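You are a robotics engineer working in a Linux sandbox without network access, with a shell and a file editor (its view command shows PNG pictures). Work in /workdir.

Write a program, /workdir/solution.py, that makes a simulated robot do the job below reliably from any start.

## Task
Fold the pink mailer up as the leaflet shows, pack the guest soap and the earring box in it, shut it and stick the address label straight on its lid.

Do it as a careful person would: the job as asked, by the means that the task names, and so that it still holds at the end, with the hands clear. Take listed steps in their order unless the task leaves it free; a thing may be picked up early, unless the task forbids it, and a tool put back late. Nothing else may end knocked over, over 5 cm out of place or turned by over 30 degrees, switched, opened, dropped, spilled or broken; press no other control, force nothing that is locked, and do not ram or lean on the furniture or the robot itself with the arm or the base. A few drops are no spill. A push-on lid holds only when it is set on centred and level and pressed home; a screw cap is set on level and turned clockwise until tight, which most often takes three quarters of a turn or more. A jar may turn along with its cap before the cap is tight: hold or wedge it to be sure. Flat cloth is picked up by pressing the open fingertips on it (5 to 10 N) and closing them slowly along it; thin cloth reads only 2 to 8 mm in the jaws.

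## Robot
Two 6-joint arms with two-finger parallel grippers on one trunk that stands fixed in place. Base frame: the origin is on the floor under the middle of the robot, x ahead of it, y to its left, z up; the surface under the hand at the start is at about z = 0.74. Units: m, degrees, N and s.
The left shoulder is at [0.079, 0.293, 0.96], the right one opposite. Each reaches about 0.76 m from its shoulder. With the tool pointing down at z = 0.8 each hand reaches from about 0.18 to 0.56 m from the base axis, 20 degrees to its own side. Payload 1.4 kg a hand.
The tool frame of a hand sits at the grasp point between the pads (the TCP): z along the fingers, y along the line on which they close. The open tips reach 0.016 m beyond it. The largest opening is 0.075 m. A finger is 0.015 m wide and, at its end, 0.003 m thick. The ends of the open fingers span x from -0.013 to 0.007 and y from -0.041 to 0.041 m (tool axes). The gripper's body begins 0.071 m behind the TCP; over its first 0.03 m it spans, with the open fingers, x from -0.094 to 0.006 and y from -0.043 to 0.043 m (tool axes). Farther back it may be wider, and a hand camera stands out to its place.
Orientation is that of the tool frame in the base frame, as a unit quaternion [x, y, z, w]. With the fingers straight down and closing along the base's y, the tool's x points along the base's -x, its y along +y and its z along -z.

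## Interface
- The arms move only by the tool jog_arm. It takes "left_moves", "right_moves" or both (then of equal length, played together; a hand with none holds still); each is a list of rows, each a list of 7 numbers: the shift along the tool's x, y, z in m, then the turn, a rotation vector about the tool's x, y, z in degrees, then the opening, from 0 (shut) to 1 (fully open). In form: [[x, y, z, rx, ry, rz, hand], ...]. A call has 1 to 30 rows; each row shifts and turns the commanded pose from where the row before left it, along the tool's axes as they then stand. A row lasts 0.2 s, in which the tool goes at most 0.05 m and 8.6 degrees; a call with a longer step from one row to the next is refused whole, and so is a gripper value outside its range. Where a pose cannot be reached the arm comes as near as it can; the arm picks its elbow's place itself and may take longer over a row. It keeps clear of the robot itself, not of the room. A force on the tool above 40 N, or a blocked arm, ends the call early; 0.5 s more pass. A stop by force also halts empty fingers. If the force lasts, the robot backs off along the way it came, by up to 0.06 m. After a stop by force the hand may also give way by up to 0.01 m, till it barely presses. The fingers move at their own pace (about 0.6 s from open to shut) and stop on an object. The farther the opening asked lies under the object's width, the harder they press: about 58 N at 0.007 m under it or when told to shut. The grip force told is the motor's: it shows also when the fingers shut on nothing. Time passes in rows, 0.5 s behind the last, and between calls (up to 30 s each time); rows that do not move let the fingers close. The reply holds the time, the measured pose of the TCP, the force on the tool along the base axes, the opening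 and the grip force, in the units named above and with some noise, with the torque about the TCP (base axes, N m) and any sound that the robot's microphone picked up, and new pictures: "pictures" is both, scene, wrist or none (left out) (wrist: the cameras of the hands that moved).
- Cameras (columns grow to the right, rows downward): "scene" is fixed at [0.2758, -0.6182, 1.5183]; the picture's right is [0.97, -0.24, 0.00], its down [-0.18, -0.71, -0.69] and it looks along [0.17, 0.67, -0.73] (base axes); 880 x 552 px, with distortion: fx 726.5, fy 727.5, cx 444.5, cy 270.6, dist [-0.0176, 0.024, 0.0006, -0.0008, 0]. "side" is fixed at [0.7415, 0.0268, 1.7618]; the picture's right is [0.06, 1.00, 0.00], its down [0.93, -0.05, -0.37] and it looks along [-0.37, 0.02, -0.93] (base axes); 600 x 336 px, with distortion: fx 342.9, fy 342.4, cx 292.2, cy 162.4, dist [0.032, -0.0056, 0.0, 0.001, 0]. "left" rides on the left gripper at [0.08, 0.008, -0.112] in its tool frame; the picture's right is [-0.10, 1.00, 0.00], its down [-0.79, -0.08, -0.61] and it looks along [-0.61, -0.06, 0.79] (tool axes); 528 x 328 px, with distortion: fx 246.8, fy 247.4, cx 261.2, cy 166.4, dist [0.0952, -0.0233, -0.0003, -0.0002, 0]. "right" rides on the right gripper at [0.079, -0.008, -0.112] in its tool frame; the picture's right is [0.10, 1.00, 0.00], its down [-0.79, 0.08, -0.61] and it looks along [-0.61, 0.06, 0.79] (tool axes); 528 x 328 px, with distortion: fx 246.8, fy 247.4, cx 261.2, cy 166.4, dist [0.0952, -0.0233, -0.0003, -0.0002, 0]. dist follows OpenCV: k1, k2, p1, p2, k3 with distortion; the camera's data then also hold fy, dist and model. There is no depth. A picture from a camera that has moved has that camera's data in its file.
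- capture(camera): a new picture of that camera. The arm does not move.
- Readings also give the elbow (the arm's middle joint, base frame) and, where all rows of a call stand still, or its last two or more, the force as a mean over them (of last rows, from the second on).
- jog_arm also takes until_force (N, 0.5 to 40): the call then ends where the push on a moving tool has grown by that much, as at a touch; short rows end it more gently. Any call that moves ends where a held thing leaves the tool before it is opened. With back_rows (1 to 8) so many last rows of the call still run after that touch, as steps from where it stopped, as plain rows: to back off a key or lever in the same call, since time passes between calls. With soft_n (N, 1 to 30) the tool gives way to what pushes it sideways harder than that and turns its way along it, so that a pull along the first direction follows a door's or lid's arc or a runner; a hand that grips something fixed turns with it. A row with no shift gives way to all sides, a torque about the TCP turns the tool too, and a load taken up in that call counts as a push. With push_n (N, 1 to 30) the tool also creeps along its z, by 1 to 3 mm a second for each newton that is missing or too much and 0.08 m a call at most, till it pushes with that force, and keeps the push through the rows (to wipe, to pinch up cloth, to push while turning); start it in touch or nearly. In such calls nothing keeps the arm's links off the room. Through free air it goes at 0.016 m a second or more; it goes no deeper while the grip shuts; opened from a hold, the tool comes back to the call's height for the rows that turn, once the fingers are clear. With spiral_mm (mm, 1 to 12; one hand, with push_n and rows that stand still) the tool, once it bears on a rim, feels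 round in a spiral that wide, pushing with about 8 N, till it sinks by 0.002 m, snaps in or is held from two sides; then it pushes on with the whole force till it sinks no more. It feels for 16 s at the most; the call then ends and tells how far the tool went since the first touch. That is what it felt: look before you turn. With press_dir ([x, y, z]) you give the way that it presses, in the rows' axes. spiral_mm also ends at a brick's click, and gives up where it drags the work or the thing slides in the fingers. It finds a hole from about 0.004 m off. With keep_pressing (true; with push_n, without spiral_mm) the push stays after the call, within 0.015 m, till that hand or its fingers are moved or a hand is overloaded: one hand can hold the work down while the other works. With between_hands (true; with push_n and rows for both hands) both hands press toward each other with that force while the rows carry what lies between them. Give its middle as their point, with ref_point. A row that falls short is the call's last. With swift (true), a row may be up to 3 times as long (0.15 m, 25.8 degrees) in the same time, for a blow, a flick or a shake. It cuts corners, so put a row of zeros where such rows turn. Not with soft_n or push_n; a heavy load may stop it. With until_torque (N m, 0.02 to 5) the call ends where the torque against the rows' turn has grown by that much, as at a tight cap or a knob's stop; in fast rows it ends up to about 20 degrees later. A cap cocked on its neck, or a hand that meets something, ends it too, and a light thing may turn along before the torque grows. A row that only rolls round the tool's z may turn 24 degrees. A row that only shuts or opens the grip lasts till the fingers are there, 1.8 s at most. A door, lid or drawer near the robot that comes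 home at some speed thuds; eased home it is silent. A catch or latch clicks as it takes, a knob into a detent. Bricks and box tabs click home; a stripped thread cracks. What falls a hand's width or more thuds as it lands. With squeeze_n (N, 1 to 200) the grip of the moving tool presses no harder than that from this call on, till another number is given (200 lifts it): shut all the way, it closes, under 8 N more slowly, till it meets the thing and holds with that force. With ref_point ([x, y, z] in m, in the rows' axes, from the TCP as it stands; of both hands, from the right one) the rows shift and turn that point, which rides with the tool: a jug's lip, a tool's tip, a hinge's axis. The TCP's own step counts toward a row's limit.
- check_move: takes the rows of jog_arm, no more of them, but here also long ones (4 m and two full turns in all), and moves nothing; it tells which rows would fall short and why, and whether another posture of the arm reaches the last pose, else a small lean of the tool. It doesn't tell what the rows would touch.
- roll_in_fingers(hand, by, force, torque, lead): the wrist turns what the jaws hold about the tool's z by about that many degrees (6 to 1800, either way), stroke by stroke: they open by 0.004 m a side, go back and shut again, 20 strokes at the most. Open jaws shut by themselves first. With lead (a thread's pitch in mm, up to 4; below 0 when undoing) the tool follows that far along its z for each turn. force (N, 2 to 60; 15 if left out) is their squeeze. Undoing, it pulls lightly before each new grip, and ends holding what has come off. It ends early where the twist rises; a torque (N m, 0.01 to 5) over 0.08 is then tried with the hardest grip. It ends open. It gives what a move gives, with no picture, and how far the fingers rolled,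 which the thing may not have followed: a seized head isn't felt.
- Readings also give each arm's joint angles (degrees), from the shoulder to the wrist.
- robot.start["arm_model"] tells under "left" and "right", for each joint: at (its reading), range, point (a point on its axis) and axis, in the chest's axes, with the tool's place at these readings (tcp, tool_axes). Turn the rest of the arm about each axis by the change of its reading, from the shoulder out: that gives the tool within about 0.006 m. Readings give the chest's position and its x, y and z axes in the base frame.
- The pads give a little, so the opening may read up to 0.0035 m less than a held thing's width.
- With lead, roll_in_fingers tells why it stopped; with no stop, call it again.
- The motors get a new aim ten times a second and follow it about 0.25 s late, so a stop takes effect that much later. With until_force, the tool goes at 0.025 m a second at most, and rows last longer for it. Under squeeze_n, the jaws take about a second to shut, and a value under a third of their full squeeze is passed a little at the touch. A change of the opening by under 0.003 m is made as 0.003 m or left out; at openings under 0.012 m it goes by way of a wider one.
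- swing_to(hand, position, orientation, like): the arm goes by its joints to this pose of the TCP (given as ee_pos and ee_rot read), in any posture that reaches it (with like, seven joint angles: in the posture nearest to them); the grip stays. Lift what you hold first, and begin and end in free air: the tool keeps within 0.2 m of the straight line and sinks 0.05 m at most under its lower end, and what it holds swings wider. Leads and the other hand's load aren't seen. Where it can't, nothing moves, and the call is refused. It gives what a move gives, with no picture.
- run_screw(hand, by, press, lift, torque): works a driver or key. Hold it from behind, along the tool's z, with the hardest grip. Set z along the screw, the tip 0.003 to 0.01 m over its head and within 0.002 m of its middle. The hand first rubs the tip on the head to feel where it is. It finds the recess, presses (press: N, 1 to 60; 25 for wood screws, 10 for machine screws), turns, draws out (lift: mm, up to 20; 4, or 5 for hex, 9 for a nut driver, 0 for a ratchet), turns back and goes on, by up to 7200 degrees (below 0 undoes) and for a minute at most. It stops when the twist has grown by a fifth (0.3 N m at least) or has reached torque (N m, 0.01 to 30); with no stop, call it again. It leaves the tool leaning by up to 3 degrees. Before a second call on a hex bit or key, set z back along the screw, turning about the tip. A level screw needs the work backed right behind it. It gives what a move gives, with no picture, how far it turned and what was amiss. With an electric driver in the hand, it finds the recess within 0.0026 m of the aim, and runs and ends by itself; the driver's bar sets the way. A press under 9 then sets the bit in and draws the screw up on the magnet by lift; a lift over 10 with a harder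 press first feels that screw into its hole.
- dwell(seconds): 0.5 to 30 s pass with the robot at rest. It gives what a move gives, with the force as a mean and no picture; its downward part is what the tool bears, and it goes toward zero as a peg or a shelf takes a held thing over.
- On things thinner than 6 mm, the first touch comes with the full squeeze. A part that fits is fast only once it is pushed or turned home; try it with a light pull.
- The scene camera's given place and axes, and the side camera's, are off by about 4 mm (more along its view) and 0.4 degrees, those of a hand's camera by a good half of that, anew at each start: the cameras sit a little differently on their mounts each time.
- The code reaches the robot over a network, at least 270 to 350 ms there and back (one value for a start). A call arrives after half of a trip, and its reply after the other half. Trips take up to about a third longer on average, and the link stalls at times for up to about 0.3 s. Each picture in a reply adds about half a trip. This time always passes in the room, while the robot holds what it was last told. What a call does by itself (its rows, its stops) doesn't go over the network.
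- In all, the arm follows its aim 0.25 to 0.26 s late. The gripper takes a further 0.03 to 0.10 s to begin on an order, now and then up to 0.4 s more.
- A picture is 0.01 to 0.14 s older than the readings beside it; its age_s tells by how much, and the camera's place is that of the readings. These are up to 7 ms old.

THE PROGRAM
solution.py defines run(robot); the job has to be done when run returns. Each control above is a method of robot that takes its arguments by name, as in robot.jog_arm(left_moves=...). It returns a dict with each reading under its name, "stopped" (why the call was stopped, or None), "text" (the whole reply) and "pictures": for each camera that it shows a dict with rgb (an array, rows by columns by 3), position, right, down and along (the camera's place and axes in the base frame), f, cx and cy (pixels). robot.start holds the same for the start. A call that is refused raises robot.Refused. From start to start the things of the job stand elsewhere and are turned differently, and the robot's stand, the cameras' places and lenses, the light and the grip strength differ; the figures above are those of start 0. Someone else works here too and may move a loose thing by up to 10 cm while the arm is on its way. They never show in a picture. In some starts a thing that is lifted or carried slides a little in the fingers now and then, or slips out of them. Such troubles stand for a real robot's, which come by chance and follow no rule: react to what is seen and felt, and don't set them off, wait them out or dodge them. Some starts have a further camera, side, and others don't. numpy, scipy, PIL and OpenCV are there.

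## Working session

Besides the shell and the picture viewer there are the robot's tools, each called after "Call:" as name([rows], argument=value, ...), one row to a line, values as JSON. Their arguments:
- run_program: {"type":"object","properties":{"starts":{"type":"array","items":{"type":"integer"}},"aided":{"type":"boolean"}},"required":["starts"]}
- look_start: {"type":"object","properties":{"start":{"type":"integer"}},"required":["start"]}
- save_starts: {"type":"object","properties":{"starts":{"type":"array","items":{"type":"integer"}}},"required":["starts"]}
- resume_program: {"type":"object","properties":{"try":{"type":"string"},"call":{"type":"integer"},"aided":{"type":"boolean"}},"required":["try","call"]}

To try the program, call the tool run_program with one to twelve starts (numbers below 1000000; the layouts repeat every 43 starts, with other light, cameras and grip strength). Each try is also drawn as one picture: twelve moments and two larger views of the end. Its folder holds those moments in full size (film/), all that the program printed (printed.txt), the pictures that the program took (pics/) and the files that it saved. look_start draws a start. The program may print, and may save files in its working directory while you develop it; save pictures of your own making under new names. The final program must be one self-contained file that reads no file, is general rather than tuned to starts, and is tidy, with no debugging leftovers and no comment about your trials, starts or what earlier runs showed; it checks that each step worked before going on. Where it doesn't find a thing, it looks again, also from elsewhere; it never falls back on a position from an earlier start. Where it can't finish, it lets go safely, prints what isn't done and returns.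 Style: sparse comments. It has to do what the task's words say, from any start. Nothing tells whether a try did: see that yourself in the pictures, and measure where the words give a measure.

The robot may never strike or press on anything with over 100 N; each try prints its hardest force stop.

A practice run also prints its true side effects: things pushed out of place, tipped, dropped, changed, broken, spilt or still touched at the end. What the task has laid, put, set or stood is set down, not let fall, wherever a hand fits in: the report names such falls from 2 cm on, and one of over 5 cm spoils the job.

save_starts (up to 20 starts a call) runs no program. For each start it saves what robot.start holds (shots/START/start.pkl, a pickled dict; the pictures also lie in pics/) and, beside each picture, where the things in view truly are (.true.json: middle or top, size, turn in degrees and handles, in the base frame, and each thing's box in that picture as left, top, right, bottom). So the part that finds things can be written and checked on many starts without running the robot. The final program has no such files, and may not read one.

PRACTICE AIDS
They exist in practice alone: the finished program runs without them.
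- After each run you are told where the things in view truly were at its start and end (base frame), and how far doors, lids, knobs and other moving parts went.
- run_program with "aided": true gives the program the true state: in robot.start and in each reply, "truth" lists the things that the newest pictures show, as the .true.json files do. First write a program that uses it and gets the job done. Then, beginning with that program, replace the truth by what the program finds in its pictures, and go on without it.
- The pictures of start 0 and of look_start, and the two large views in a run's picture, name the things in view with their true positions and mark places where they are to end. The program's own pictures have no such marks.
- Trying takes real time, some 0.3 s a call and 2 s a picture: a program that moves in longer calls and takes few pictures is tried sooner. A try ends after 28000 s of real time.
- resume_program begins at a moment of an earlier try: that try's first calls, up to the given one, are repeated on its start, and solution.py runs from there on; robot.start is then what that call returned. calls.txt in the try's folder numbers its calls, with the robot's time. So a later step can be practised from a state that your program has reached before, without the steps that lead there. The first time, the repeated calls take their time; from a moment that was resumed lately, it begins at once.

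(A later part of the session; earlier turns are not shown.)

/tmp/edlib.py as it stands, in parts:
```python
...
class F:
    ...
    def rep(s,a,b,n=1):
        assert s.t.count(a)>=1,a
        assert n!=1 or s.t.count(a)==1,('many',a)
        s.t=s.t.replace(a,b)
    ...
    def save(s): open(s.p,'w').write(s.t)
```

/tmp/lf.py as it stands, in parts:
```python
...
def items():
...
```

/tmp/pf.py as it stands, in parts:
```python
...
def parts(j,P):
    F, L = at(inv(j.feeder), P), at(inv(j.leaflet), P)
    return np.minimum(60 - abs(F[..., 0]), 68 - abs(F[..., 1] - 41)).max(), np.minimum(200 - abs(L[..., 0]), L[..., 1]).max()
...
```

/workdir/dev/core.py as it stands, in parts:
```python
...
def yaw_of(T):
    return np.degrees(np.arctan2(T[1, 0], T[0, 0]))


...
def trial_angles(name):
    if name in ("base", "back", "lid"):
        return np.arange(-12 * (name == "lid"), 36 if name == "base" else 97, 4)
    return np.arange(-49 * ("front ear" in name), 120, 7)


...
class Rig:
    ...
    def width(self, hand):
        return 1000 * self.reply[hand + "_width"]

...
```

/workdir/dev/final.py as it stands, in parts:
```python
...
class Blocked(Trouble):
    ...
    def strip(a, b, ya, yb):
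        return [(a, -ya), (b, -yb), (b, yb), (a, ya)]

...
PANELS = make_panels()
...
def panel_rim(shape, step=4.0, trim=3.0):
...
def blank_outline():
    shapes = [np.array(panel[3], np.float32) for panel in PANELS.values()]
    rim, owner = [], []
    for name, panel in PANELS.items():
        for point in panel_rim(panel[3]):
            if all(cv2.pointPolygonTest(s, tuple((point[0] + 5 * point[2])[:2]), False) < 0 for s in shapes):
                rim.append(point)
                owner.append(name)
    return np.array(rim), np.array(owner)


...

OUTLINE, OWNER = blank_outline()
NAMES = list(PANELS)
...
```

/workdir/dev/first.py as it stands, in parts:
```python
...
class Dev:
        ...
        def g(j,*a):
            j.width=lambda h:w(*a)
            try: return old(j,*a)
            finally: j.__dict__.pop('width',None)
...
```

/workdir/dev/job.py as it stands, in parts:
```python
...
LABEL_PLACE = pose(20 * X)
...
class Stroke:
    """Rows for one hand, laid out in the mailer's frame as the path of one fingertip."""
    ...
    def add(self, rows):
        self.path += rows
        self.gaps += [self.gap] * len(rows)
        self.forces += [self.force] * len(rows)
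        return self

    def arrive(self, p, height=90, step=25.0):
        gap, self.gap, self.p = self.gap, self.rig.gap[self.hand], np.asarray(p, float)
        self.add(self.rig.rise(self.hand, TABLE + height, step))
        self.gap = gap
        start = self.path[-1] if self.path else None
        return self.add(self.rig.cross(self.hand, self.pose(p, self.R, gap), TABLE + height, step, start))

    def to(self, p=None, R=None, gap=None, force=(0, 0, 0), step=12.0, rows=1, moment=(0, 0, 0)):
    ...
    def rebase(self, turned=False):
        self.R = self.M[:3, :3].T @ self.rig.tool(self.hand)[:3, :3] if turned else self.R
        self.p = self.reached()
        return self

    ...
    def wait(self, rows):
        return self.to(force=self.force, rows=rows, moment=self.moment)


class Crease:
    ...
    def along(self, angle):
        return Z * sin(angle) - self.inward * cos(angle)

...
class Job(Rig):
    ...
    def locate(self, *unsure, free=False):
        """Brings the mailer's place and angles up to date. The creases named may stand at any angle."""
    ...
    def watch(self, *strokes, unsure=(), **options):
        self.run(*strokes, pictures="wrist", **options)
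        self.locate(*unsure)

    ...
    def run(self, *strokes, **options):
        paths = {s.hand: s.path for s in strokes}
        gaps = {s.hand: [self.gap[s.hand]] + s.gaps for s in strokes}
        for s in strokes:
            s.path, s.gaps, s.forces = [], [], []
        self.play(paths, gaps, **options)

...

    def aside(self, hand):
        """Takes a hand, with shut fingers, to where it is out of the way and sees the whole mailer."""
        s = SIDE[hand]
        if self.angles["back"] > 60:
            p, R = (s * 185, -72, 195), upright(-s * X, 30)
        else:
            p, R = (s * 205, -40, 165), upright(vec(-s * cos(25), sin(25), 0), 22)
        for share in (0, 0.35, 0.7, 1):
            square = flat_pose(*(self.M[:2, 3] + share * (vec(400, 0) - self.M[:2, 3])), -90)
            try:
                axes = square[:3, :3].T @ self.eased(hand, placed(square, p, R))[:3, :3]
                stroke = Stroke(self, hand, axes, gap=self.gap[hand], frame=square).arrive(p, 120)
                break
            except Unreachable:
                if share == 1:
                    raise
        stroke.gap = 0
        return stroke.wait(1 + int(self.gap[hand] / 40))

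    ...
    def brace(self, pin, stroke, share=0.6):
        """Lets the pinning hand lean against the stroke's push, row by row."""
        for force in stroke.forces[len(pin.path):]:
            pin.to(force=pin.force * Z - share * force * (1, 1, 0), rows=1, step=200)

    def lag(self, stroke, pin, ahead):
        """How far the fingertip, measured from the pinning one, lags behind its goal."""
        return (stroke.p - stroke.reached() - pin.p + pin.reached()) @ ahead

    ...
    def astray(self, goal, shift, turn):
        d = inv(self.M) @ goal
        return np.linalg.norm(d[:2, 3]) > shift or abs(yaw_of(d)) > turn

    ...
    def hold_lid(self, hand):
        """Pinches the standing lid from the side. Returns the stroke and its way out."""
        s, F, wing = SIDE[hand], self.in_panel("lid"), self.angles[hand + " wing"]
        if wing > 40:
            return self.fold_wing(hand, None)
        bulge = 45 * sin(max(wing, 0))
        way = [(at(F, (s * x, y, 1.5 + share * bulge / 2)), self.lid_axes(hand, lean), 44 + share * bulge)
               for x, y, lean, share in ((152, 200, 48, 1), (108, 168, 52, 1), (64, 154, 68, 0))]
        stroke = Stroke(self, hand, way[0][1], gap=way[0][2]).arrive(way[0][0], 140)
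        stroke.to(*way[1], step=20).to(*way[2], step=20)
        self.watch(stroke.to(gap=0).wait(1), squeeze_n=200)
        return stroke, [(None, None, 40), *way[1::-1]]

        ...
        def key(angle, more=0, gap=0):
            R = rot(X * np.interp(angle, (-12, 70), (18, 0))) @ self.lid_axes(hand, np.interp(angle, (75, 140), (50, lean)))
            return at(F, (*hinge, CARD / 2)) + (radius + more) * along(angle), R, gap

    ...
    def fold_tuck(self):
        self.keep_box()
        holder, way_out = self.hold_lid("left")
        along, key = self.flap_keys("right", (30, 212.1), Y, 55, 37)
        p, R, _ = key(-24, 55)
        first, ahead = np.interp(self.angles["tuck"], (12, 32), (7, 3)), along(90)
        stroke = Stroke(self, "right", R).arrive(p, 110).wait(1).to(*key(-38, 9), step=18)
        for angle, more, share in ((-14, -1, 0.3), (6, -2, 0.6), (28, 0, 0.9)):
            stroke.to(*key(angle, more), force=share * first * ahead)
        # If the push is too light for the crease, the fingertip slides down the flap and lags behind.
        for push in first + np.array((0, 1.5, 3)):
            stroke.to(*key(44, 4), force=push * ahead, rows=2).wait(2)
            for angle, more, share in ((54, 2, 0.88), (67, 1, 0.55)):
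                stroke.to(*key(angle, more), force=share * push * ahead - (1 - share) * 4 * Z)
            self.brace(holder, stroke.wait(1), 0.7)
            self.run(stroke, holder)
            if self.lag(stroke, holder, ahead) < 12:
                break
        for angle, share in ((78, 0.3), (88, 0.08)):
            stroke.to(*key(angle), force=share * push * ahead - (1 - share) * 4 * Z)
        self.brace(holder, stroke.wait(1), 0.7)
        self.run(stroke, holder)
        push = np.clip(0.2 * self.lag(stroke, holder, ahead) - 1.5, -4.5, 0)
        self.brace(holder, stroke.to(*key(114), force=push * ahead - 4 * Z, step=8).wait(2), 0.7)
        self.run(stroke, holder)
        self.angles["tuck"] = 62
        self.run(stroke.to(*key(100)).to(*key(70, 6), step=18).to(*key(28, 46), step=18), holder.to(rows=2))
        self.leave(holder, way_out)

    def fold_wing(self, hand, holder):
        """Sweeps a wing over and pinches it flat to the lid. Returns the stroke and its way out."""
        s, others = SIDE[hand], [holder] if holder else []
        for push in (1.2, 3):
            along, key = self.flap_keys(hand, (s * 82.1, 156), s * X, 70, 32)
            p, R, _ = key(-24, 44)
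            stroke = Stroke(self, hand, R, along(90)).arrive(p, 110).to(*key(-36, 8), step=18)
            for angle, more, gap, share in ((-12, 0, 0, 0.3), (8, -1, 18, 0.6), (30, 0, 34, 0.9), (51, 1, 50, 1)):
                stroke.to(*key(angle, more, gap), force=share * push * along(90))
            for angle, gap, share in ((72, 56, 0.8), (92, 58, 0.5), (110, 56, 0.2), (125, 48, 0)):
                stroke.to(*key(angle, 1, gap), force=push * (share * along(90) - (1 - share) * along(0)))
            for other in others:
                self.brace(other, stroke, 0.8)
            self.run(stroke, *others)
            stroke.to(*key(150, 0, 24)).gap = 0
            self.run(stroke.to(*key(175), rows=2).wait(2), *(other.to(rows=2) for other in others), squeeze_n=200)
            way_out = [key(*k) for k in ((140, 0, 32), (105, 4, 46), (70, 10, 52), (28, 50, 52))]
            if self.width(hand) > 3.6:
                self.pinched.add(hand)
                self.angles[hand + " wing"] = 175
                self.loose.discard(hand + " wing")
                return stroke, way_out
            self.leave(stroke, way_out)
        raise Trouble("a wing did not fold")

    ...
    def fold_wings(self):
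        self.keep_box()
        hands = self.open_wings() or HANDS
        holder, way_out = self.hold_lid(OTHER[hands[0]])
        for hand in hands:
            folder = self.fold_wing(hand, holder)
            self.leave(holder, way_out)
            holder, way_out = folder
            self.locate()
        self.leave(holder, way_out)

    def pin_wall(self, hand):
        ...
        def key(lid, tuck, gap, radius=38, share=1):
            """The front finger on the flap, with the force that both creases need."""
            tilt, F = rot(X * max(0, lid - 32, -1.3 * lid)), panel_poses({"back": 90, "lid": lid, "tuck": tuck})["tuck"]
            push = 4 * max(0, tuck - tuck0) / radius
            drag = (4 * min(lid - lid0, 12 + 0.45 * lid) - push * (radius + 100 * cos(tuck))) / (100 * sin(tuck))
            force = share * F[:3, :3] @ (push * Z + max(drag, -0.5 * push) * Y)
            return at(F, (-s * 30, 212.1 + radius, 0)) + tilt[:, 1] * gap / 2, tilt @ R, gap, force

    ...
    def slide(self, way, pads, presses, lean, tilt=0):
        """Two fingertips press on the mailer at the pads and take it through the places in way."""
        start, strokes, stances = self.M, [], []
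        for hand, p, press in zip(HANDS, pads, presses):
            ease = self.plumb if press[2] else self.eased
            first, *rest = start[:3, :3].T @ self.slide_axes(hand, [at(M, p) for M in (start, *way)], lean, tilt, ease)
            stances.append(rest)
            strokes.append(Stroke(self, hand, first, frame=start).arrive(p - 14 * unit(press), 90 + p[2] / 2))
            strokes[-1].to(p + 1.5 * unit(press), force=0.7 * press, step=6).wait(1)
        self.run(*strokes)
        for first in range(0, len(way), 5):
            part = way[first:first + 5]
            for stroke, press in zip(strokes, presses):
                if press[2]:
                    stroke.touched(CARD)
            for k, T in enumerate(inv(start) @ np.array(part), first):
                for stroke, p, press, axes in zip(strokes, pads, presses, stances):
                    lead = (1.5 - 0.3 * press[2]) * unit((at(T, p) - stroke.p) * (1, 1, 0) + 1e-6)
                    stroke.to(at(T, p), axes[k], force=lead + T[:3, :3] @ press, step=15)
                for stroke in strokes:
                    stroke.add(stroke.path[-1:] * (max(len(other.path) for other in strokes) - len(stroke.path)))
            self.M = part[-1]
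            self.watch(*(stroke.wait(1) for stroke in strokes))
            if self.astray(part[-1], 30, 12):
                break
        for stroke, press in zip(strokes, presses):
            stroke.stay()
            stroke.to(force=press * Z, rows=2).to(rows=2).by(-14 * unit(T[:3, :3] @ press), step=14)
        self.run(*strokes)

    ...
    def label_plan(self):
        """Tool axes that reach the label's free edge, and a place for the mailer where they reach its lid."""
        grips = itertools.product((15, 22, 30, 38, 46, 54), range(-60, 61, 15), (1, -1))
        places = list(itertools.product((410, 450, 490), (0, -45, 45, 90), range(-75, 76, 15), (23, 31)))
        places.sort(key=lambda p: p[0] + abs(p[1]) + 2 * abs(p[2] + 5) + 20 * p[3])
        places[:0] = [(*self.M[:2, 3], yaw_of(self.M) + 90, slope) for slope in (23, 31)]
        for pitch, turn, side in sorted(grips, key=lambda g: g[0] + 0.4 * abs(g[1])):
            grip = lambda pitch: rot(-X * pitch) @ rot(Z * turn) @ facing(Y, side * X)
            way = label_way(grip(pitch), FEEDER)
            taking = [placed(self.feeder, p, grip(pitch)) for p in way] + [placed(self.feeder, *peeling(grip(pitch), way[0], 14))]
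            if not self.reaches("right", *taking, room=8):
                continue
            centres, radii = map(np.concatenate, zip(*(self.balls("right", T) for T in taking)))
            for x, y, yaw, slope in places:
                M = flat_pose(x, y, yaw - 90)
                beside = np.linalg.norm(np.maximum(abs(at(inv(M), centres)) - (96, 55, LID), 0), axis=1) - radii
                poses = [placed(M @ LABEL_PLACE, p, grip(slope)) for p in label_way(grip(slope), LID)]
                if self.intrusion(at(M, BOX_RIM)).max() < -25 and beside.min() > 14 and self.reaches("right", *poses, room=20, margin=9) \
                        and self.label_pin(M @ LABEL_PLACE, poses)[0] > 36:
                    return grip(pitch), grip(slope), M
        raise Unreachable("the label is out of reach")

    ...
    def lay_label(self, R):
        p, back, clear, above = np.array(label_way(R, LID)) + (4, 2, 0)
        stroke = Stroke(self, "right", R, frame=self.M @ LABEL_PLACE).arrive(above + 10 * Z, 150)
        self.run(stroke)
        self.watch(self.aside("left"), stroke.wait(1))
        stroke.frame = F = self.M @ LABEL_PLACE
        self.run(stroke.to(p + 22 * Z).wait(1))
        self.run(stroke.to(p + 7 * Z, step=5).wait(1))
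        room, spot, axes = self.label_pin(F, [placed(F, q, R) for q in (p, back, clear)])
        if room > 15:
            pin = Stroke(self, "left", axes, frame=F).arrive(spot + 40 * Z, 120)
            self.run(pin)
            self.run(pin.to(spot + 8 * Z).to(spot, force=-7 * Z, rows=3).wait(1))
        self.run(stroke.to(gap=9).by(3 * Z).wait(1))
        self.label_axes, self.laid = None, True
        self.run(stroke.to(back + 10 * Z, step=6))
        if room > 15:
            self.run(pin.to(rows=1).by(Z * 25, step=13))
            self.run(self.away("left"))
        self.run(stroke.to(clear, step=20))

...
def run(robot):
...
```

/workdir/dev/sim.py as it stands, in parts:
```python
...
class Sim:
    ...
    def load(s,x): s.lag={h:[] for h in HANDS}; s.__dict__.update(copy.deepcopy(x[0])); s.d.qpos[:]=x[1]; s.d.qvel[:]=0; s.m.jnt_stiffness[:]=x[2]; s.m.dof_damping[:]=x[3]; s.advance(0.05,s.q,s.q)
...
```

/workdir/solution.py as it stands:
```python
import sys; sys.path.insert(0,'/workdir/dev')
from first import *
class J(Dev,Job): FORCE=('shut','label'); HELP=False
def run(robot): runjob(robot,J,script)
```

```bash
cd /workdir && cp dev/job.py dev/job_ctx24a.py && cat /tmp/edlib.py && cat > /tmp/e1.py <<'EOF'
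import sys; sys.path.insert(0,'/tmp')
from edlib import F
f=F('job.py')
f.rep('''        for push in first + np.array((0, 1.5, 3)):
            stroke.to(*key(44, 4), force=push * ahead, rows=2).wait(2)
            for angle, more, share in ((54, 2, 0.88), (67, 1, 0.55)):
                stroke.to(*key(angle, more), force=share * push * ahead - (1 - share) * 4 * Z)
            self.brace(holder, stroke.wait(1), 0.7)
            self.run(stroke, holder)
            if self.lag(stroke, holder, ahead) < 12:
                break
        for angle, share in ((78, 0.3), (88, 0.08)):
            stroke.to(*key(angle), force=share * push * ahead - (1 - share) * 4 * Z)
        self.brace(holder, stroke.wait(1), 0.7)
        self.run(stroke, holder)
''','''        for push in first + np.array((0, 1.5, 3, 4.5)):
            stroke.to(*key(44, 4), force=push * ahead, rows=2).wait(2)
            for angle, more, share in ((54, 2, 0.88), (67, 1, 0.55), (78, 0, 0.3), (88, 0, 0.08)):
                stroke.to(*key(angle, more), force=share * push * ahead - (1 - share) * 4 * Z)
            self.brace(holder, stroke.wait(1), 0.75)
            self.run(stroke, holder)
            if self.lag(stroke, holder, ahead) < 16:
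                break
''')
f.rep('''        return stroke, [(None, None, 40), *way[1::-1]]''','''        return stroke.rebase(True), [(None, None, 40), *way[1::-1]]''')
f.rep('''            for angle, gap, share in ((72, 56, 0.8), (92, 58, 0.5), (110, 56, 0.2), (125, 48, 0)):
                stroke.to(*key(angle, 1, gap), force=push * (share * along(90) - (1 - share) * along(0)))
''','''            for angle, gap, share in ((72, 56, 0.8), (92, 58, 0.5), (110, 56, 0.2), (125, 48, 0), (136, 44, 0)):
                stroke.to(*key(angle, 1, gap), force=share * push * along(90) - (1 - share) * 1.6 * along(0))
''')
f.rep('''            if self.width(hand) > 3.6:
                self.pinched.add(hand)
''','''            if 3.6 < self.width(hand) < 11:
                self.run(stroke.rebase(True).to(rows=2))
                self.pinched.add(hand)
''')
f.rep('''            holder, way_out = folder
            self.locate()
''','''            holder, way_out = folder
            self.locate()
            holder.rebase(True)
''')
f.rep('''    def aside(self, hand):''','''    def aside(self, hand, beyond=0):''')
f.rep('''p, R = (s * 185, -72, 195), upright''','''p, R = (s * (185 + beyond), -72, 195), upright''')
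f.rep('''        stroke = Stroke(self, "right", R, frame=self.M @ LABEL_PLACE).arrive(above + 10 * Z, 150)
        self.run(stroke)
        self.watch(self.aside("left"), stroke.wait(1))
''','''        self.run(self.aside("left", 55))
        stroke = Stroke(self, "right", R, frame=self.M @ LABEL_PLACE).arrive(above + 10 * Z, 150)
        self.watch(stroke.wait(1))
''')
f.rep('''        for pitch, turn, side in sorted(grips, key=lambda g: g[0] + 0.4 * abs(g[1])):
''','''        # Fingers whose broad side points over the lid would come to rest on it.
        awkward = lambda pitch, turn, side: pitch + 0.4 * abs(turn) + 1.5 * max(0, side * turn - 22.5 - 7.5 * side)
        for pitch, turn, side in sorted(grips, key=lambda grip: awkward(*grip)):
''')
f.rep('''        for first in range(0, len(way), 5):
            part = way[first:first + 5]
''','''        for first in range(0, len(way), 2):
            part = way[first:first + 2]
''')
f.rep('''            self.M = part[-1]
            self.watch(*(stroke.wait(1) for stroke in strokes))
            if self.astray(part[-1], 30, 12):
                break
''','''            self.M = part[-1]
            if not first % 4 and first + 2 < len(way):
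                self.run(*(stroke.wait(1) for stroke in strokes))
                continue
            self.watch(*(stroke.wait(1) for stroke in strokes))
            if self.lost or self.astray(part[-1], 30, 12):
                break
''')
f.save()
c=F('core.py')
c.rep('''    return np.arange(-49 * ("front ear" in name), 120, 7)''','''    return np.arange(-49 * ("front ear" in name) - 84 * ("wing" in name), 120, 7)''')
c.save()
EOF
python3 /tmp/e1.py
cat > /tmp/lp.py <<'EOF'
import sys,pickle,glob; sys.path.insert(0,'/workdir/dev')
from first import *
import job_ctx24a
seen=set()
for d in sorted(sum((glob.glob(f'/workdir/runs/{a}*') for a in sys.argv[1:]),[])):
    n=int(d.split('start')[1])%43
    if n in seen: continue
    L=pickle.load(open(f'{d}/log.pkl','rb')); S=pickle.load(open(f'{d}/states.pkl','rb'))
    es=[e for e in L if e['tag'].startswith('press_lid')] or [e for e in L if e['tag'].startswith('fold_tuck')]
    if not es: continue
    seen.add(n); e=es[-1]; out=[]
    for C in (job_ctx24a.Job,Job):
        j=C.__new__(C); j.__dict__.update(pickle.loads(S[e['n']])); j.reply=e; t=time.time()
        try:
            a,b,M=j.label_plan(); pitch=lambda R:np.degrees(np.arcsin(abs(R[1,1]))).round()
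            out.append(f"p{pitch(a):.0f} s{pitch(b):.0f} turn{-np.degrees(np.arcsin(a[0,2])):.0f} side{-np.sign(a[0,0]):.0f} M{M[:2,3].round()}{yaw_of(M)+90:.0f} {time.time()-t:.0f}s")
        except Trouble as x: out.append(str(x))
    if out[0][:-3]!=out[1][:-3]: print(n,*out,sep=' | ')
print(sorted(seen))
EOF
OMP_NUM_THREADS=1 python3 /tmp/lp.py 061 060 059
```

```text
import re
class F:
    def __init__(s,p): s.p='/workdir/dev/'+p; s.t=open(s.p).read()
    def rep(s,a,b,n=1):
        assert s.t.count(a)>=1,a
        assert n!=1 or s.t.count(a)==1,('many',a)
        s.t=s.t.replace(a,b)
    def body(s,name,new):
        m=re.search(r'    def '+name+r'\(.*?(?=\n    def |\n\nclass |\n\ndef |\Z)',s.t,re.S); assert m,name
        s.t=s.t[:m.start()]+new.strip('\n')+('\n' if new.strip() else '')+s.t[m.end()+(0 if new.strip() else 1):]
    def save(s): open(s.p,'w').write(s.t)
16 | p15 s23 turn-60 side-1 M[490.   0.]45 1s | p54 s23 turn-0 side1 M[410.   0.]60 0s
18 | p15 s23 turn-30 side-1 M[450.   0.]15 0s | p38 s23 turn-15 side-1 M[450.   0.]0 1s
24 | p15 s23 turn-30 side-1 M[450.   0.]15 0s | p30 s23 turn30 side1 M[410.   0.]30 0s
34 | p15 s23 turn-45 side-1 M[450.   0.]30 0s | p54 s23 turn-15 side-1 M[450.   0.]15 2s
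38 | p15 s23 turn-30 side-1 M[450.   0.]15 0s | p22 s23 turn30 side1 M[410.   0.]30 0s
[11, 12, 13, 14, 15, 16, 17, 18, 19, 20, 21, 22, 23, 24, 25, 26, 27, 28, 29, 30, 31, 32, 33, 34, 35, 36, 37, 38, 39, 40]
```

```bash
cd /workdir && sed -i 's/for C in (job_ctx24a.Job,Job)/for C in (job_ctx24a.Job,)/; s/if out\[0\]\[:-3\]!=out\[1\]\[:-3\]: //' /tmp/lp.py && OMP_NUM_THREADS=1 python3 /tmp/lp.py 061 060 059 | cut -c1-50 | sort -k2,2 -k4,4 | awk '{printf "%s; ", $0} END {print ""}'; python3 dev/show.py 059_start188 'label' | sed 's/soap([^)]*) //; s/box([^)]*) //' | cut -c1-170 | tail -18
```

```text
[11, 12, 13, 14, 15, 16, 17, 18, 19, 20, 21, 22, 2; 11 | p15 s23 turn-0 side1 M[410.   0.]60 0s; 12 | p30 s23 turn30 side1 M[410.   0.]30 0s; 13 | p15 s23 turn-0 side-1 M[450.  45.]0 0s; 14 | p30 s23 turn15 side1 M[410.   0.]45 0s; 15 | p15 s23 turn-0 side1 M[410.   0.]60 0s; 16 | p15 s23 turn-60 side-1 M[490.   0.]45 1s; 17 | p15 s23 turn-15 side-1 M[450.   0.]15 1s; 18 | p15 s23 turn-30 side-1 M[450.   0.]15 0s; 19 | p15 s23 turn-0 side1 M[410.   0.]60 0s; 20 | p15 s23 turn-0 side1 M[410.   0.]60 0s; 21 | p15 s23 turn-0 side1 M[410.   0.]60 0s; 22 | p15 s23 turn-0 side-1 M[450.  45.]0 0s; 23 | p15 s23 turn15 side1 M[410.   0.]45 0s; 24 | p15 s23 turn-30 side-1 M[450.   0.]15 0s; 25 | p15 s23 turn-0 side-1 M[450.  45.]0 0s; 26 | p15 s23 turn-0 side1 M[410.   0.]60 0s; 27 | p15 s23 turn-15 side-1 M[450.  45.]15 1s; 28 | p38 s23 turn30 side1 M[410.   0.]30 0s; 29 | p15 s23 turn30 side1 M[410.   0.]30 0s; 30 | p46 s23 turn-0 side1 M[410.   0.]60 0s; 31 | p15 s23 turn-15 side-1 M[450.   0.]0 1s; 32 | p15 s23 turn-0 side-1 M[418.   8.]-6 0s; 33 | p15 s23 turn-0 side1 M[410.   0.]60 0s; 34 | p15 s23 turn-45 side-1 M[450.   0.]30 0s; 35 | p15 s23 turn15 side1 M[410.   0.]45 0s; 36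 | p15 s23 turn-15 side-1 M[450.   0.]0 1s; 37 | p15 s23 turn-0 side-1 M[450.   0.]0 1s; 38 | p15 s23 turn-30 side-1 M[450.   0.]15 0s; 39 | p15 s23 turn15 side1 M[410.   0.]45 0s; 40 | p15 s23 turn15 side1 M[410.   0.]45 0s; 
== 059_start188
 | find label 0.78 [ 4 -5 -2]
```

```bash
cd /workdir && cat dev/build.py /tmp/all.sh /tmp/rep.py; (sh /tmp/all.sh $(seq 0 2 42) & sh /tmp/all.sh $(seq 1 2 41); wait); python3 /tmp/rep.py
```

```text
"build.py: one self-contained file from core.py and job.py -> dev/final.py"
import re,ast
c=open('/workdir/dev/core.py').read(); j=open('/workdir/dev/job.py').read().replace('from core import *\n','',1)
head='"""Folds the pink mailer, packs the guest soap and the earring box, shuts it and sticks the address label on."""\n'
t=head+c.rstrip('\n')+'\n\n\n# ---------------------------------------------------------------- the job\n'+j
ast.parse(t); open('/workdir/dev/final.py','w').write(t); print(len(t.split('\n')),'lines')
cd /workdir; export OMP_NUM_THREADS=1
for n in "$@"; do python3 dev/dry.py $n > /tmp/dry_$n.txt 2>&1; done
import re,sys
for n in range(43):
    L=open(f'/tmp/d_start{n}/log.txt').read().split('\n'); o=open(f'/tmp/dry_{n}.txt').read().split('\n'); tag={l.split()[0]:l.split()[2] for l in L if re.match(r'\d+ \d+s \S',l)}
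    out=[]; seen={}
    for l in o:
        m=re.match(r"call (\d+) clearance \((-?\d+), '(\w+)', '(\w+)'",l)
        if m: k=tag.get(m.group(1),'?').split(':')[0]; seen[k]=min(seen.get(k,(99,)),(int(m.group(2)),m.group(3)[:9]+m.group(4)[:4]))
        elif l.startswith('SHORT'): seen['SHORT '+tag.get(l.split()[1],'?')]=(0,'')
        elif 'Error' in l: out.append(l[:100])
    out+=[f'{k}{v[0]}{v[1]}' for k,v in seen.items()]+sorted(set(l[8:130] for l in L if l.startswith('TROUBLE')))
    if out or not any('labelled' in l for l in L): print(n,o[-2].split()[-1],*out)
5 534 fold_back_ear23bodyfing
6 534 slide23rightcamFEED
7 593 slide23rightcamFEED watch22rightcamFEED
9 611 watch19rightbodyFEED slide19rightbodyFEED
13 550 slide21rightcamFEED watch22rightcamFEED
19 579 slide20rightcamFEED watch20rightcamFEED
23 570 slide23rightcamFEED lay_label19rightbodyFEED
24 590 slide19rightcamFEED watch20rightcamFEED
26 598 slide23rightcamFEED watch23rightcamFEED
29 587 lay_label22rightbodyFEED
30 567 watch18righttipLEAF slide16righttipLEAF
34 608 watch23rightcamFEED
35 578 slide21rightcamFEED watch20rightcamFEED
36 588 slide23rightcamFEED
40 594 lay_label20rightbodyFEED
```

```bash
cd /workdir && python3 dev/build.py && cp dev/final.py solution.py && python3 - <<'EOF'
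import re,ast,collections
t=open('/workdir/solution.py').read(); tree=ast.parse(t)
names=[n.name for n in ast.walk(tree) if isinstance(n,(ast.FunctionDef,ast.ClassDef))]+[x.id for n in tree.body if isinstance(n,ast.Assign) for tg in n.targets for x in ast.walk(tg) if isinstance(x,ast.Name)]
print('unused',[n for n in set(names) if len(re.findall(r'\b'+n+r'\b',t))<2])
print([l.strip() for l in t.split('\n') if '#' in l])
print(max(map(len,t.split('\n'))))
EOF
python3 -c "import solution"; python3 -m pyflakes solution.py 2>&1 | head
```

```text
2364 lines
unused ['OWNER']
["# Lengths are in mm and angles in degrees. The mailer's frame has its origin on the table under", '# the middle of the base, X to the right and Y toward the lid.', '# ---------------------------------------------------------------- the blank', '# Silhouette of an open finger (tool frame): its outer edge, then the far edge of its inner face.', '# ---------------------------------------------------------------- pictures', '# ---------------------------------------------------------------- arms', '# ---------------------------------------------------------------- moving', '# ---------------------------------------------------------------- the job', '# Width between the jaws, length and height; and places in the mailer.', '# Places on the flat blank for the fingertips that slide it.', '# For each part of the work: where the blank or a low part of a hand comes, the least x that leaves', "# the hands room before the robot's base, and the mailer's turn.", '# A crease sets the more, the farther and the longer it is bent.', "# The fingers' taper keeps the wall from leaning in, where its ear would catch on the side flap.", "# The fingers that hold the back wall may stand in a front ear's way.", '# If the push is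 too light for the crease, the fingertip slides down the flap and lags behind.', '# The finger on the lid keeps it down while the other one lets the flap go.', '# Fingers whose broad side points over the lid would come to rest on it.']
161
python3.13: No module named pyflakes
```

```bash
cd /workdir && grep -n "OWNER" dev/*.py | grep -v ctx | grep -v final | head; cat > /tmp/e2.py <<'EOF'
import sys; sys.path.insert(0,'/tmp')
from edlib import F
c=F('core.py')
c.rep('''    rim, owner = [], []
    for name, panel in PANELS.items():
        for point in panel_rim(panel[3]):
            if all(cv2.pointPolygonTest(s, tuple((point[0] + 5 * point[2])[:2]), False) < 0 for s in shapes):
                rim.append(point)
                owner.append(name)
    return np.array(rim), np.array(owner)
''','''    free = lambda p: all(cv2.pointPolygonTest(shape, tuple(p[:2]), False) < 0 for shape in shapes)
    return np.array([point for panel in PANELS.values() for point in panel_rim(panel[3]) if free(point[0] + 5 * point[2])])
''')
c.rep('OUTLINE, OWNER = blank_outline()','OUTLINE = blank_outline()')
c.save()
EOF
python3 -c "
import sys; sys.path.insert(0,'dev'); import core,numpy as np; np.save('/tmp/o.npy',core.OUTLINE)"; python3 /tmp/e2.py; python3 -c "
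import sys; sys.path.insert(0,'dev'); import core,numpy as np; print((np.load('/tmp/o.npy')==core.OUTLINE).all())"; python3 dev/build.py && cp dev/final.py solution.py && cp dev/final.py dev/final_062.py
```

```text
dev/core.py:198:OUTLINE, OWNER = blank_outline()
dev/job_old.py:6:    return OUTLINE[[T[name][2, 2] > 0.9999 for name in OWNER]]
True
2359 lines
```

Call:
run_program(starts=[213,214,215,216,217,218,219,220,221,222,223,224], aided=false)

```text
start 213: the program ran to its end; ended at 705 s after 235 calls; force stops 1, the hardest at 40 N; side effects: none; picture: runs/062_start213/film.png
truly, at the start (base frame, m): pink mailer middle [0.454, -0.046, 0.741], turned -31.0 degrees; guest soap middle [0.51, 0.408, 0.749], turned 47.0 degrees; pink mailer inside top [0.456, -0.043, 0.743], turned -31.0 degrees; earring box middle [0.396, 0.364, 0.749], turned -163.0 degrees; address label middle [0.441, -0.35, 0.815], turned -90.0 degrees; pink mailer left lid wing middle [0.447, 0.147, 0.741], turned to 0.0 degrees (shut 90.0, open 0.0); pink mailer left back ear middle [0.398, 0.08, 0.741], turned to 0.0 degrees (shut 90.0, open 0.0); pink mailer left inner wall middle [0.29, 0.051, 0.741], turned to -0.0 degrees (shut 90.0, open 0.0); pink mailer left wall top middle [0.318, 0.034, 0.741], turned to -0.0 degrees (shut 90.0, open 0.0); pink mailer left front ear middle [0.316, -0.058, 0.741], turned to -0.0 degrees (shut 90.0, open 0.0); pink mailer left outer wall middle [0.347, 0.017, 0.741], turned to -0.0 degrees (shut 90.0, open 0.0); pink mailer front wall middle [0.412, -0.117, 0.741], turned to 0.0 degrees (shut 90.0, open 0.0); pink mailer lid middle [0.537, 0.094, 0.741], turned to -0.0 degrees (shut 90.0, open 0.0); pink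 mailer back wall middle [0.496, 0.025, 0.741], turned to -0.0 degrees (shut 90.0, open 0.0); pink mailer tuck flap middle [0.576, 0.16, 0.741], turned to -0.0 degrees (shut 90.0, open 0.0); pink mailer right front ear middle [0.51, -0.173, 0.741], turned to -0.0 degrees (shut 90.0, open 0.0)
truly, at the end (base frame, m): pink mailer middle [0.413, 0.01, 0.741], turned -55.0 degrees; guest soap middle [0.387, 0.036, 0.752], turned 39.0 degrees; pink mailer inside top [0.416, 0.012, 0.743], turned -55.0 degrees; address label middle [0.426, -0.01, 0.802], turned -55.0 degrees; pink mailer left wall top middle [0.361, 0.083, 0.803], turned to 81.8 degrees (shut 90.0, open 0.0); pink mailer left back ear middle [0.384, 0.099, 0.77], turned to 89.5 degrees (shut 90.0, open 0.0); pink mailer left outer wall middle [0.359, 0.086, 0.772], turned to 89.6 degrees (shut 90.0, open 0.0); pink mailer left inner wall middle [0.363, 0.08, 0.774], turned to 97.5 degrees (shut 90.0, open 0.0); pink mailer left lid wing middle [0.369, 0.073, 0.778], turned to 101.9 degrees (shut 90.0, open 0.0); pink mailer right wall top middle [0.465, -0.064, 0.802], turned to 93.5 degrees (shut 90.0, open 0.0); pink mailer left front ear middle [0.337, 0.066, 0.771], turned to 89.4 degrees (shut 90.0, open 0.0); pink mailer front wall middle [0.37, -0.021, 0.772], turned to 89.2 degrees (shut 90.0, open 0.0); pink mailer right lid wing middle [0.458, -0.052, 0.778], turned to 103.1 degrees (shut 90.0, open 0.0); pink mailer tuck flap middle [0.373, -0.019, 0.771], turned to 88.1 degrees (shut 90.0, open 0.0); pink mailer right outer wall middle [0.467, -0.067, 0.772], turned to 89.6 degrees (shut 90.0, open 0.0); pink mailer right inner wall middle [0.463, -0.061, 0.772], turned to 85.8 degrees (shut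 90.0, open 0.0)
truly, parts that move: pink mailer left lid wing turns from 90 (shut) to 0 (open) degrees: 0 at the start, 0 to 172 on the way, 101.9 at the end; pink mailer left back ear turns from 90 (shut) to 0 (open) degrees: 0 at the start, 0 to 172 on the way, 89.5 at the end; pink mailer left inner wall turns from 90 (shut) to 0 (open) degrees: -0 at the start, -0.2 to 111.6 on the way, 97.5 at the end; pink mailer left wall top turns from 90 (shut) to 0 (open) degrees: -0 at the start, -0.4 to 98.9 on the way, 81.8 at the end; pink mailer left front ear turns from 90 (shut) to 0 (open) degrees: -0 at the start, -24.4 to 172 on the way, 89.4 at the end; pink mailer left outer wall turns from 90 (shut) to 0 (open) degrees: -0 at the start, -0.1 to 90.4 on the way, 89.6 at the end; pink mailer front wall turns from 90 (shut) to 0 (open) degrees: 0 at the start, 0 to 145.2 on the way, 89.2 at the end; pink mailer lid turns from 90 (shut) to 0 (open) degrees: -0 at the start, -2.3 to 91.5 on the way, 91.5 at the end
trying again: stopped in row 28 (right hand): the force on the tool passed its limit at 40 N (the readings are from after the stop); the commanded pose is now the measured one
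The mailer is packed, shut and labelled.

start 214: the program ran to its end; ended at 700 s after 212 calls; force stops 0; side effects: none; picture: runs/062_start214/film.png
truly, at the start (base frame, m): pink mailer middle [0.378, 0.034, 0.741], turned -60.0 degrees; guest soap middle [0.386, 0.374, 0.749], turned 118.0 degrees; pink mailer inside top [0.382, 0.036, 0.743], turned -60.0 degrees; earring box middle [0.337, 0.483, 0.749], turned -104.0 degrees; address label middle [0.496, -0.242, 0.815], turned -108.0 degrees; pink mailer front wall middle [0.308, -0.006, 0.741], turned to 0.0 degrees (shut 90.0, open 0.0); pink mailer right front ear middle [0.365, -0.103, 0.741], turned to -0.0 degrees (shut 90.0, open 0.0); pink mailer left front ear middle [0.252, 0.092, 0.741], turned to -0.0 degrees (shut 90.0, open 0.0); pink mailer left inner wall middle [0.283, 0.2, 0.741], turned to -0.0 degrees (shut 90.0, open 0.0); pink mailer right outer wall middle [0.44, -0.073, 0.741], turned to -0.0 degrees (shut 90.0, open 0.0); pink mailer left wall top middle [0.3, 0.171, 0.741], turned to -0.0 degrees (shut 90.0, open 0.0); pink mailer left outer wall middle [0.317, 0.142, 0.741], turned to -0.0 degrees (shut 90.0, open 0.0); pink mailer right wall top middle [0.457, -0.103, 0.741], turned to -0.0 degrees (shut 90.0, open 0.0); pink mailer left back ear middle [0.392, 0.172, 0.741], turned to 0.0 degrees (shut 90.0, open 0.0); pink mailer right inner wall middle [0.473, -0.131, 0.741], turned to -0.0 degrees (shut 90.0, open 0.0); pink mailer back wall middle [0.45, 0.075, 0.741], turned to -0.0 degrees (shut 90.0, open 0.0)
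truly, at the end (base frame, m): pink mailer middle [0.427, 0.056, 0.741], turned -98.0 degrees; guest soap middle [0.433, 0.093, 0.752], turned 173.0 degrees; pink mailer inside top [0.431, 0.056, 0.743], turned -98.0 degrees; earring box middle [0.422, 0.03, 0.752], turned 172.0 degrees; address label middle [0.421, 0.033, 0.802], turned -97.0 degrees; pink mailer right wall top middle [0.415, -0.033, 0.802], turned to 94.0 degrees (shut 90.0, open 0.0); pink mailer left wall top middle [0.44, 0.145, 0.803], turned to 80.7 degrees (shut 90.0, open 0.0); pink mailer right front ear middle [0.386, -0.029, 0.771], turned to 89.5 degrees (shut 90.0, open 0.0); pink mailer right outer wall middle [0.414, -0.036, 0.772], turned to 89.6 degrees (shut 90.0, open 0.0); pink mailer left front ear middle [0.411, 0.15, 0.771], turned to 89.5 degrees (shut 90.0, open 0.0); pink mailer right inner wall middle [0.415, -0.029, 0.772], turned to 85.3 degrees (shut 90.0, open 0.0); pink mailer right lid wing middle [0.418, -0.02, 0.778], turned to 103.3 degrees (shut 90.0, open 0.0); pink mailer left outer wall middle [0.441, 0.149, 0.772], turned to 89.6 degrees (shut 90.0, open 0.0); pink mailer left inner wall middle [0.44, 0.142, 0.774], turned to 98.6 degrees (shut 90.0, open 0.0); pink mailer left lid wing middle [0.44, 0.132, 0.778], turned to 102.1 degrees (shut 90.0, open 0.0); pink mailer left back ear middle [0.468, 0.141, 0.77], turned to 89.5 degrees (shut 90.0, open 0.0)
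truly, parts that move: pink mailer front wall turns from 90 (shut) to 0 (open) degrees: 0 at the start, 0 to 146.1 on the way, 89.3 at the end; pink mailer right front ear turns from 90 (shut) to 0 (open) degrees: -0 at the start, -27.1 to 172 on the way, 89.5 at the end; pink mailer left front ear turns from 90 (shut) to 0 (open) degrees: -0 at the start, -27.1 to 172 on the way, 89.5 at the end; pink mailer left inner wall turns from 90 (shut) to 0 (open) degrees: -0 at the start, -0 to 111.1 on the way, 98.6 at the end; pink mailer right outer wall turns from 90 (shut) to 0 (open) degrees: -0 at the start, -0 to 90.4 on the way, 89.6 at the end; pink mailer left wall top turns from 90 (shut) to 0 (open) degrees: -0 at the start, -0 to 96.5 on the way, 80.7 at the end; pink mailer left outer wall turns from 90 (shut) to 0 (open) degrees: -0 at the start, -0 to 90.4 on the way, 89.6 at the end; pink mailer right wall top turns from 90 (shut) to 0 (open) degrees: -0 at the start, -0.1 to 98.9 on the way, 94 at the end
The mailer is packed, shut and labelled.

start 215: the program ran to its end; ended at 727 s after 231 calls; force stops 0; side effects: none; picture: runs/062_start215/film.png
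truly, at the start (base frame, m): pink mailer middle [0.386, -0.06, 0.741], turned -70.0 degrees; guest soap middle [0.367, 0.275, 0.749], turned 19.0 degrees; pink mailer inside top [0.39, -0.059, 0.743], turned -70.0 degrees; earring box middle [0.305, 0.379, 0.749], turned 116.0 degrees; address label middle [0.536, -0.235, 0.815], turned -65.0 degrees; pink mailer left inner wall middle [0.319, 0.119, 0.741], turned to -0.0 degrees (shut 90.0, open 0.0); pink mailer left wall top middle [0.331, 0.088, 0.741], turned to -0.0 degrees (shut 90.0, open 0.0); pink mailer left outer wall middle [0.343, 0.056, 0.741], turned to -0.0 degrees (shut 90.0, open 0.0); pink mailer left back ear middle [0.422, 0.073, 0.741], turned to 0.0 degrees (shut 90.0, open 0.0); pink mailer left lid wing middle [0.502, 0.094, 0.741], turned to 0.0 degrees (shut 90.0, open 0.0); pink mailer left front ear middle [0.271, 0.017, 0.741], turned to -0.0 degrees (shut 90.0, open 0.0); pink mailer back wall middle [0.463, -0.032, 0.741], turned to -0.0 degrees (shut 90.0, open 0.0); pink mailer lid middle [0.538, -0.004, 0.741], turned to -0.0 degrees (shut 90.0, open 0.0); pink mailer right inner wall middle [0.452, -0.239, 0.741], turned to -0.0 degrees (shut 90.0, open 0.0); pink mailer front wall middle [0.309, -0.089, 0.741], turned to 0.0 degrees (shut 90.0, open 0.0); pink mailer right front ear middle [0.35, -0.194, 0.741], turned to -0.0 degrees (shut 90.0, open 0.0)
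truly, at the end (base frame, m): pink mailer middle [0.413, 0.008, 0.741], turned -27.0 degrees; guest soap middle [0.383, 0.029, 0.752], turned 64.0 degrees; pink mailer inside top [0.414, 0.012, 0.743], turned -27.0 degrees; earring box middle [0.443, 0.003, 0.752], turned -116.0 degrees; address label middle [0.429, -0.002, 0.802], turned -27.0 degrees; pink mailer left wall top middle [0.332, 0.049, 0.803], turned to 82.3 degrees (shut 90.0, open 0.0); pink mailer left back ear middle [0.345, 0.074, 0.77], turned to 89.5 degrees (shut 90.0, open 0.0); pink mailer left lid wing middle [0.344, 0.044, 0.778], turned to 102.2 degrees (shut 90.0, open 0.0); pink mailer left outer wall middle [0.329, 0.05, 0.772], turned to 89.6 degrees (shut 90.0, open 0.0); pink mailer front wall middle [0.389, -0.038, 0.772], turned to 89.3 degrees (shut 90.0, open 0.0); pink mailer left inner wall middle [0.335, 0.047, 0.774], turned to 97.0 degrees (shut 90.0, open 0.0); pink mailer tuck flap middle [0.391, -0.036, 0.771], turned to 88.1 degrees (shut 90.0, open 0.0); pink mailer back wall middle [0.435, 0.054, 0.772], turned to 91.2 degrees (shut 90.0, open 0.0); pink mailer lid middle [0.413, 0.008, 0.8], turned to 91.5 degrees (shut 90.0, open 0.0); pink mailer left front ear middle [0.319, 0.022, 0.771], turned to 89.5 degrees (shut 90.0, open 0.0); pink mailer right front ear middle [0.48, -0.058, 0.771], turned to 89.5 degrees (shut 90.0, open 0.0)
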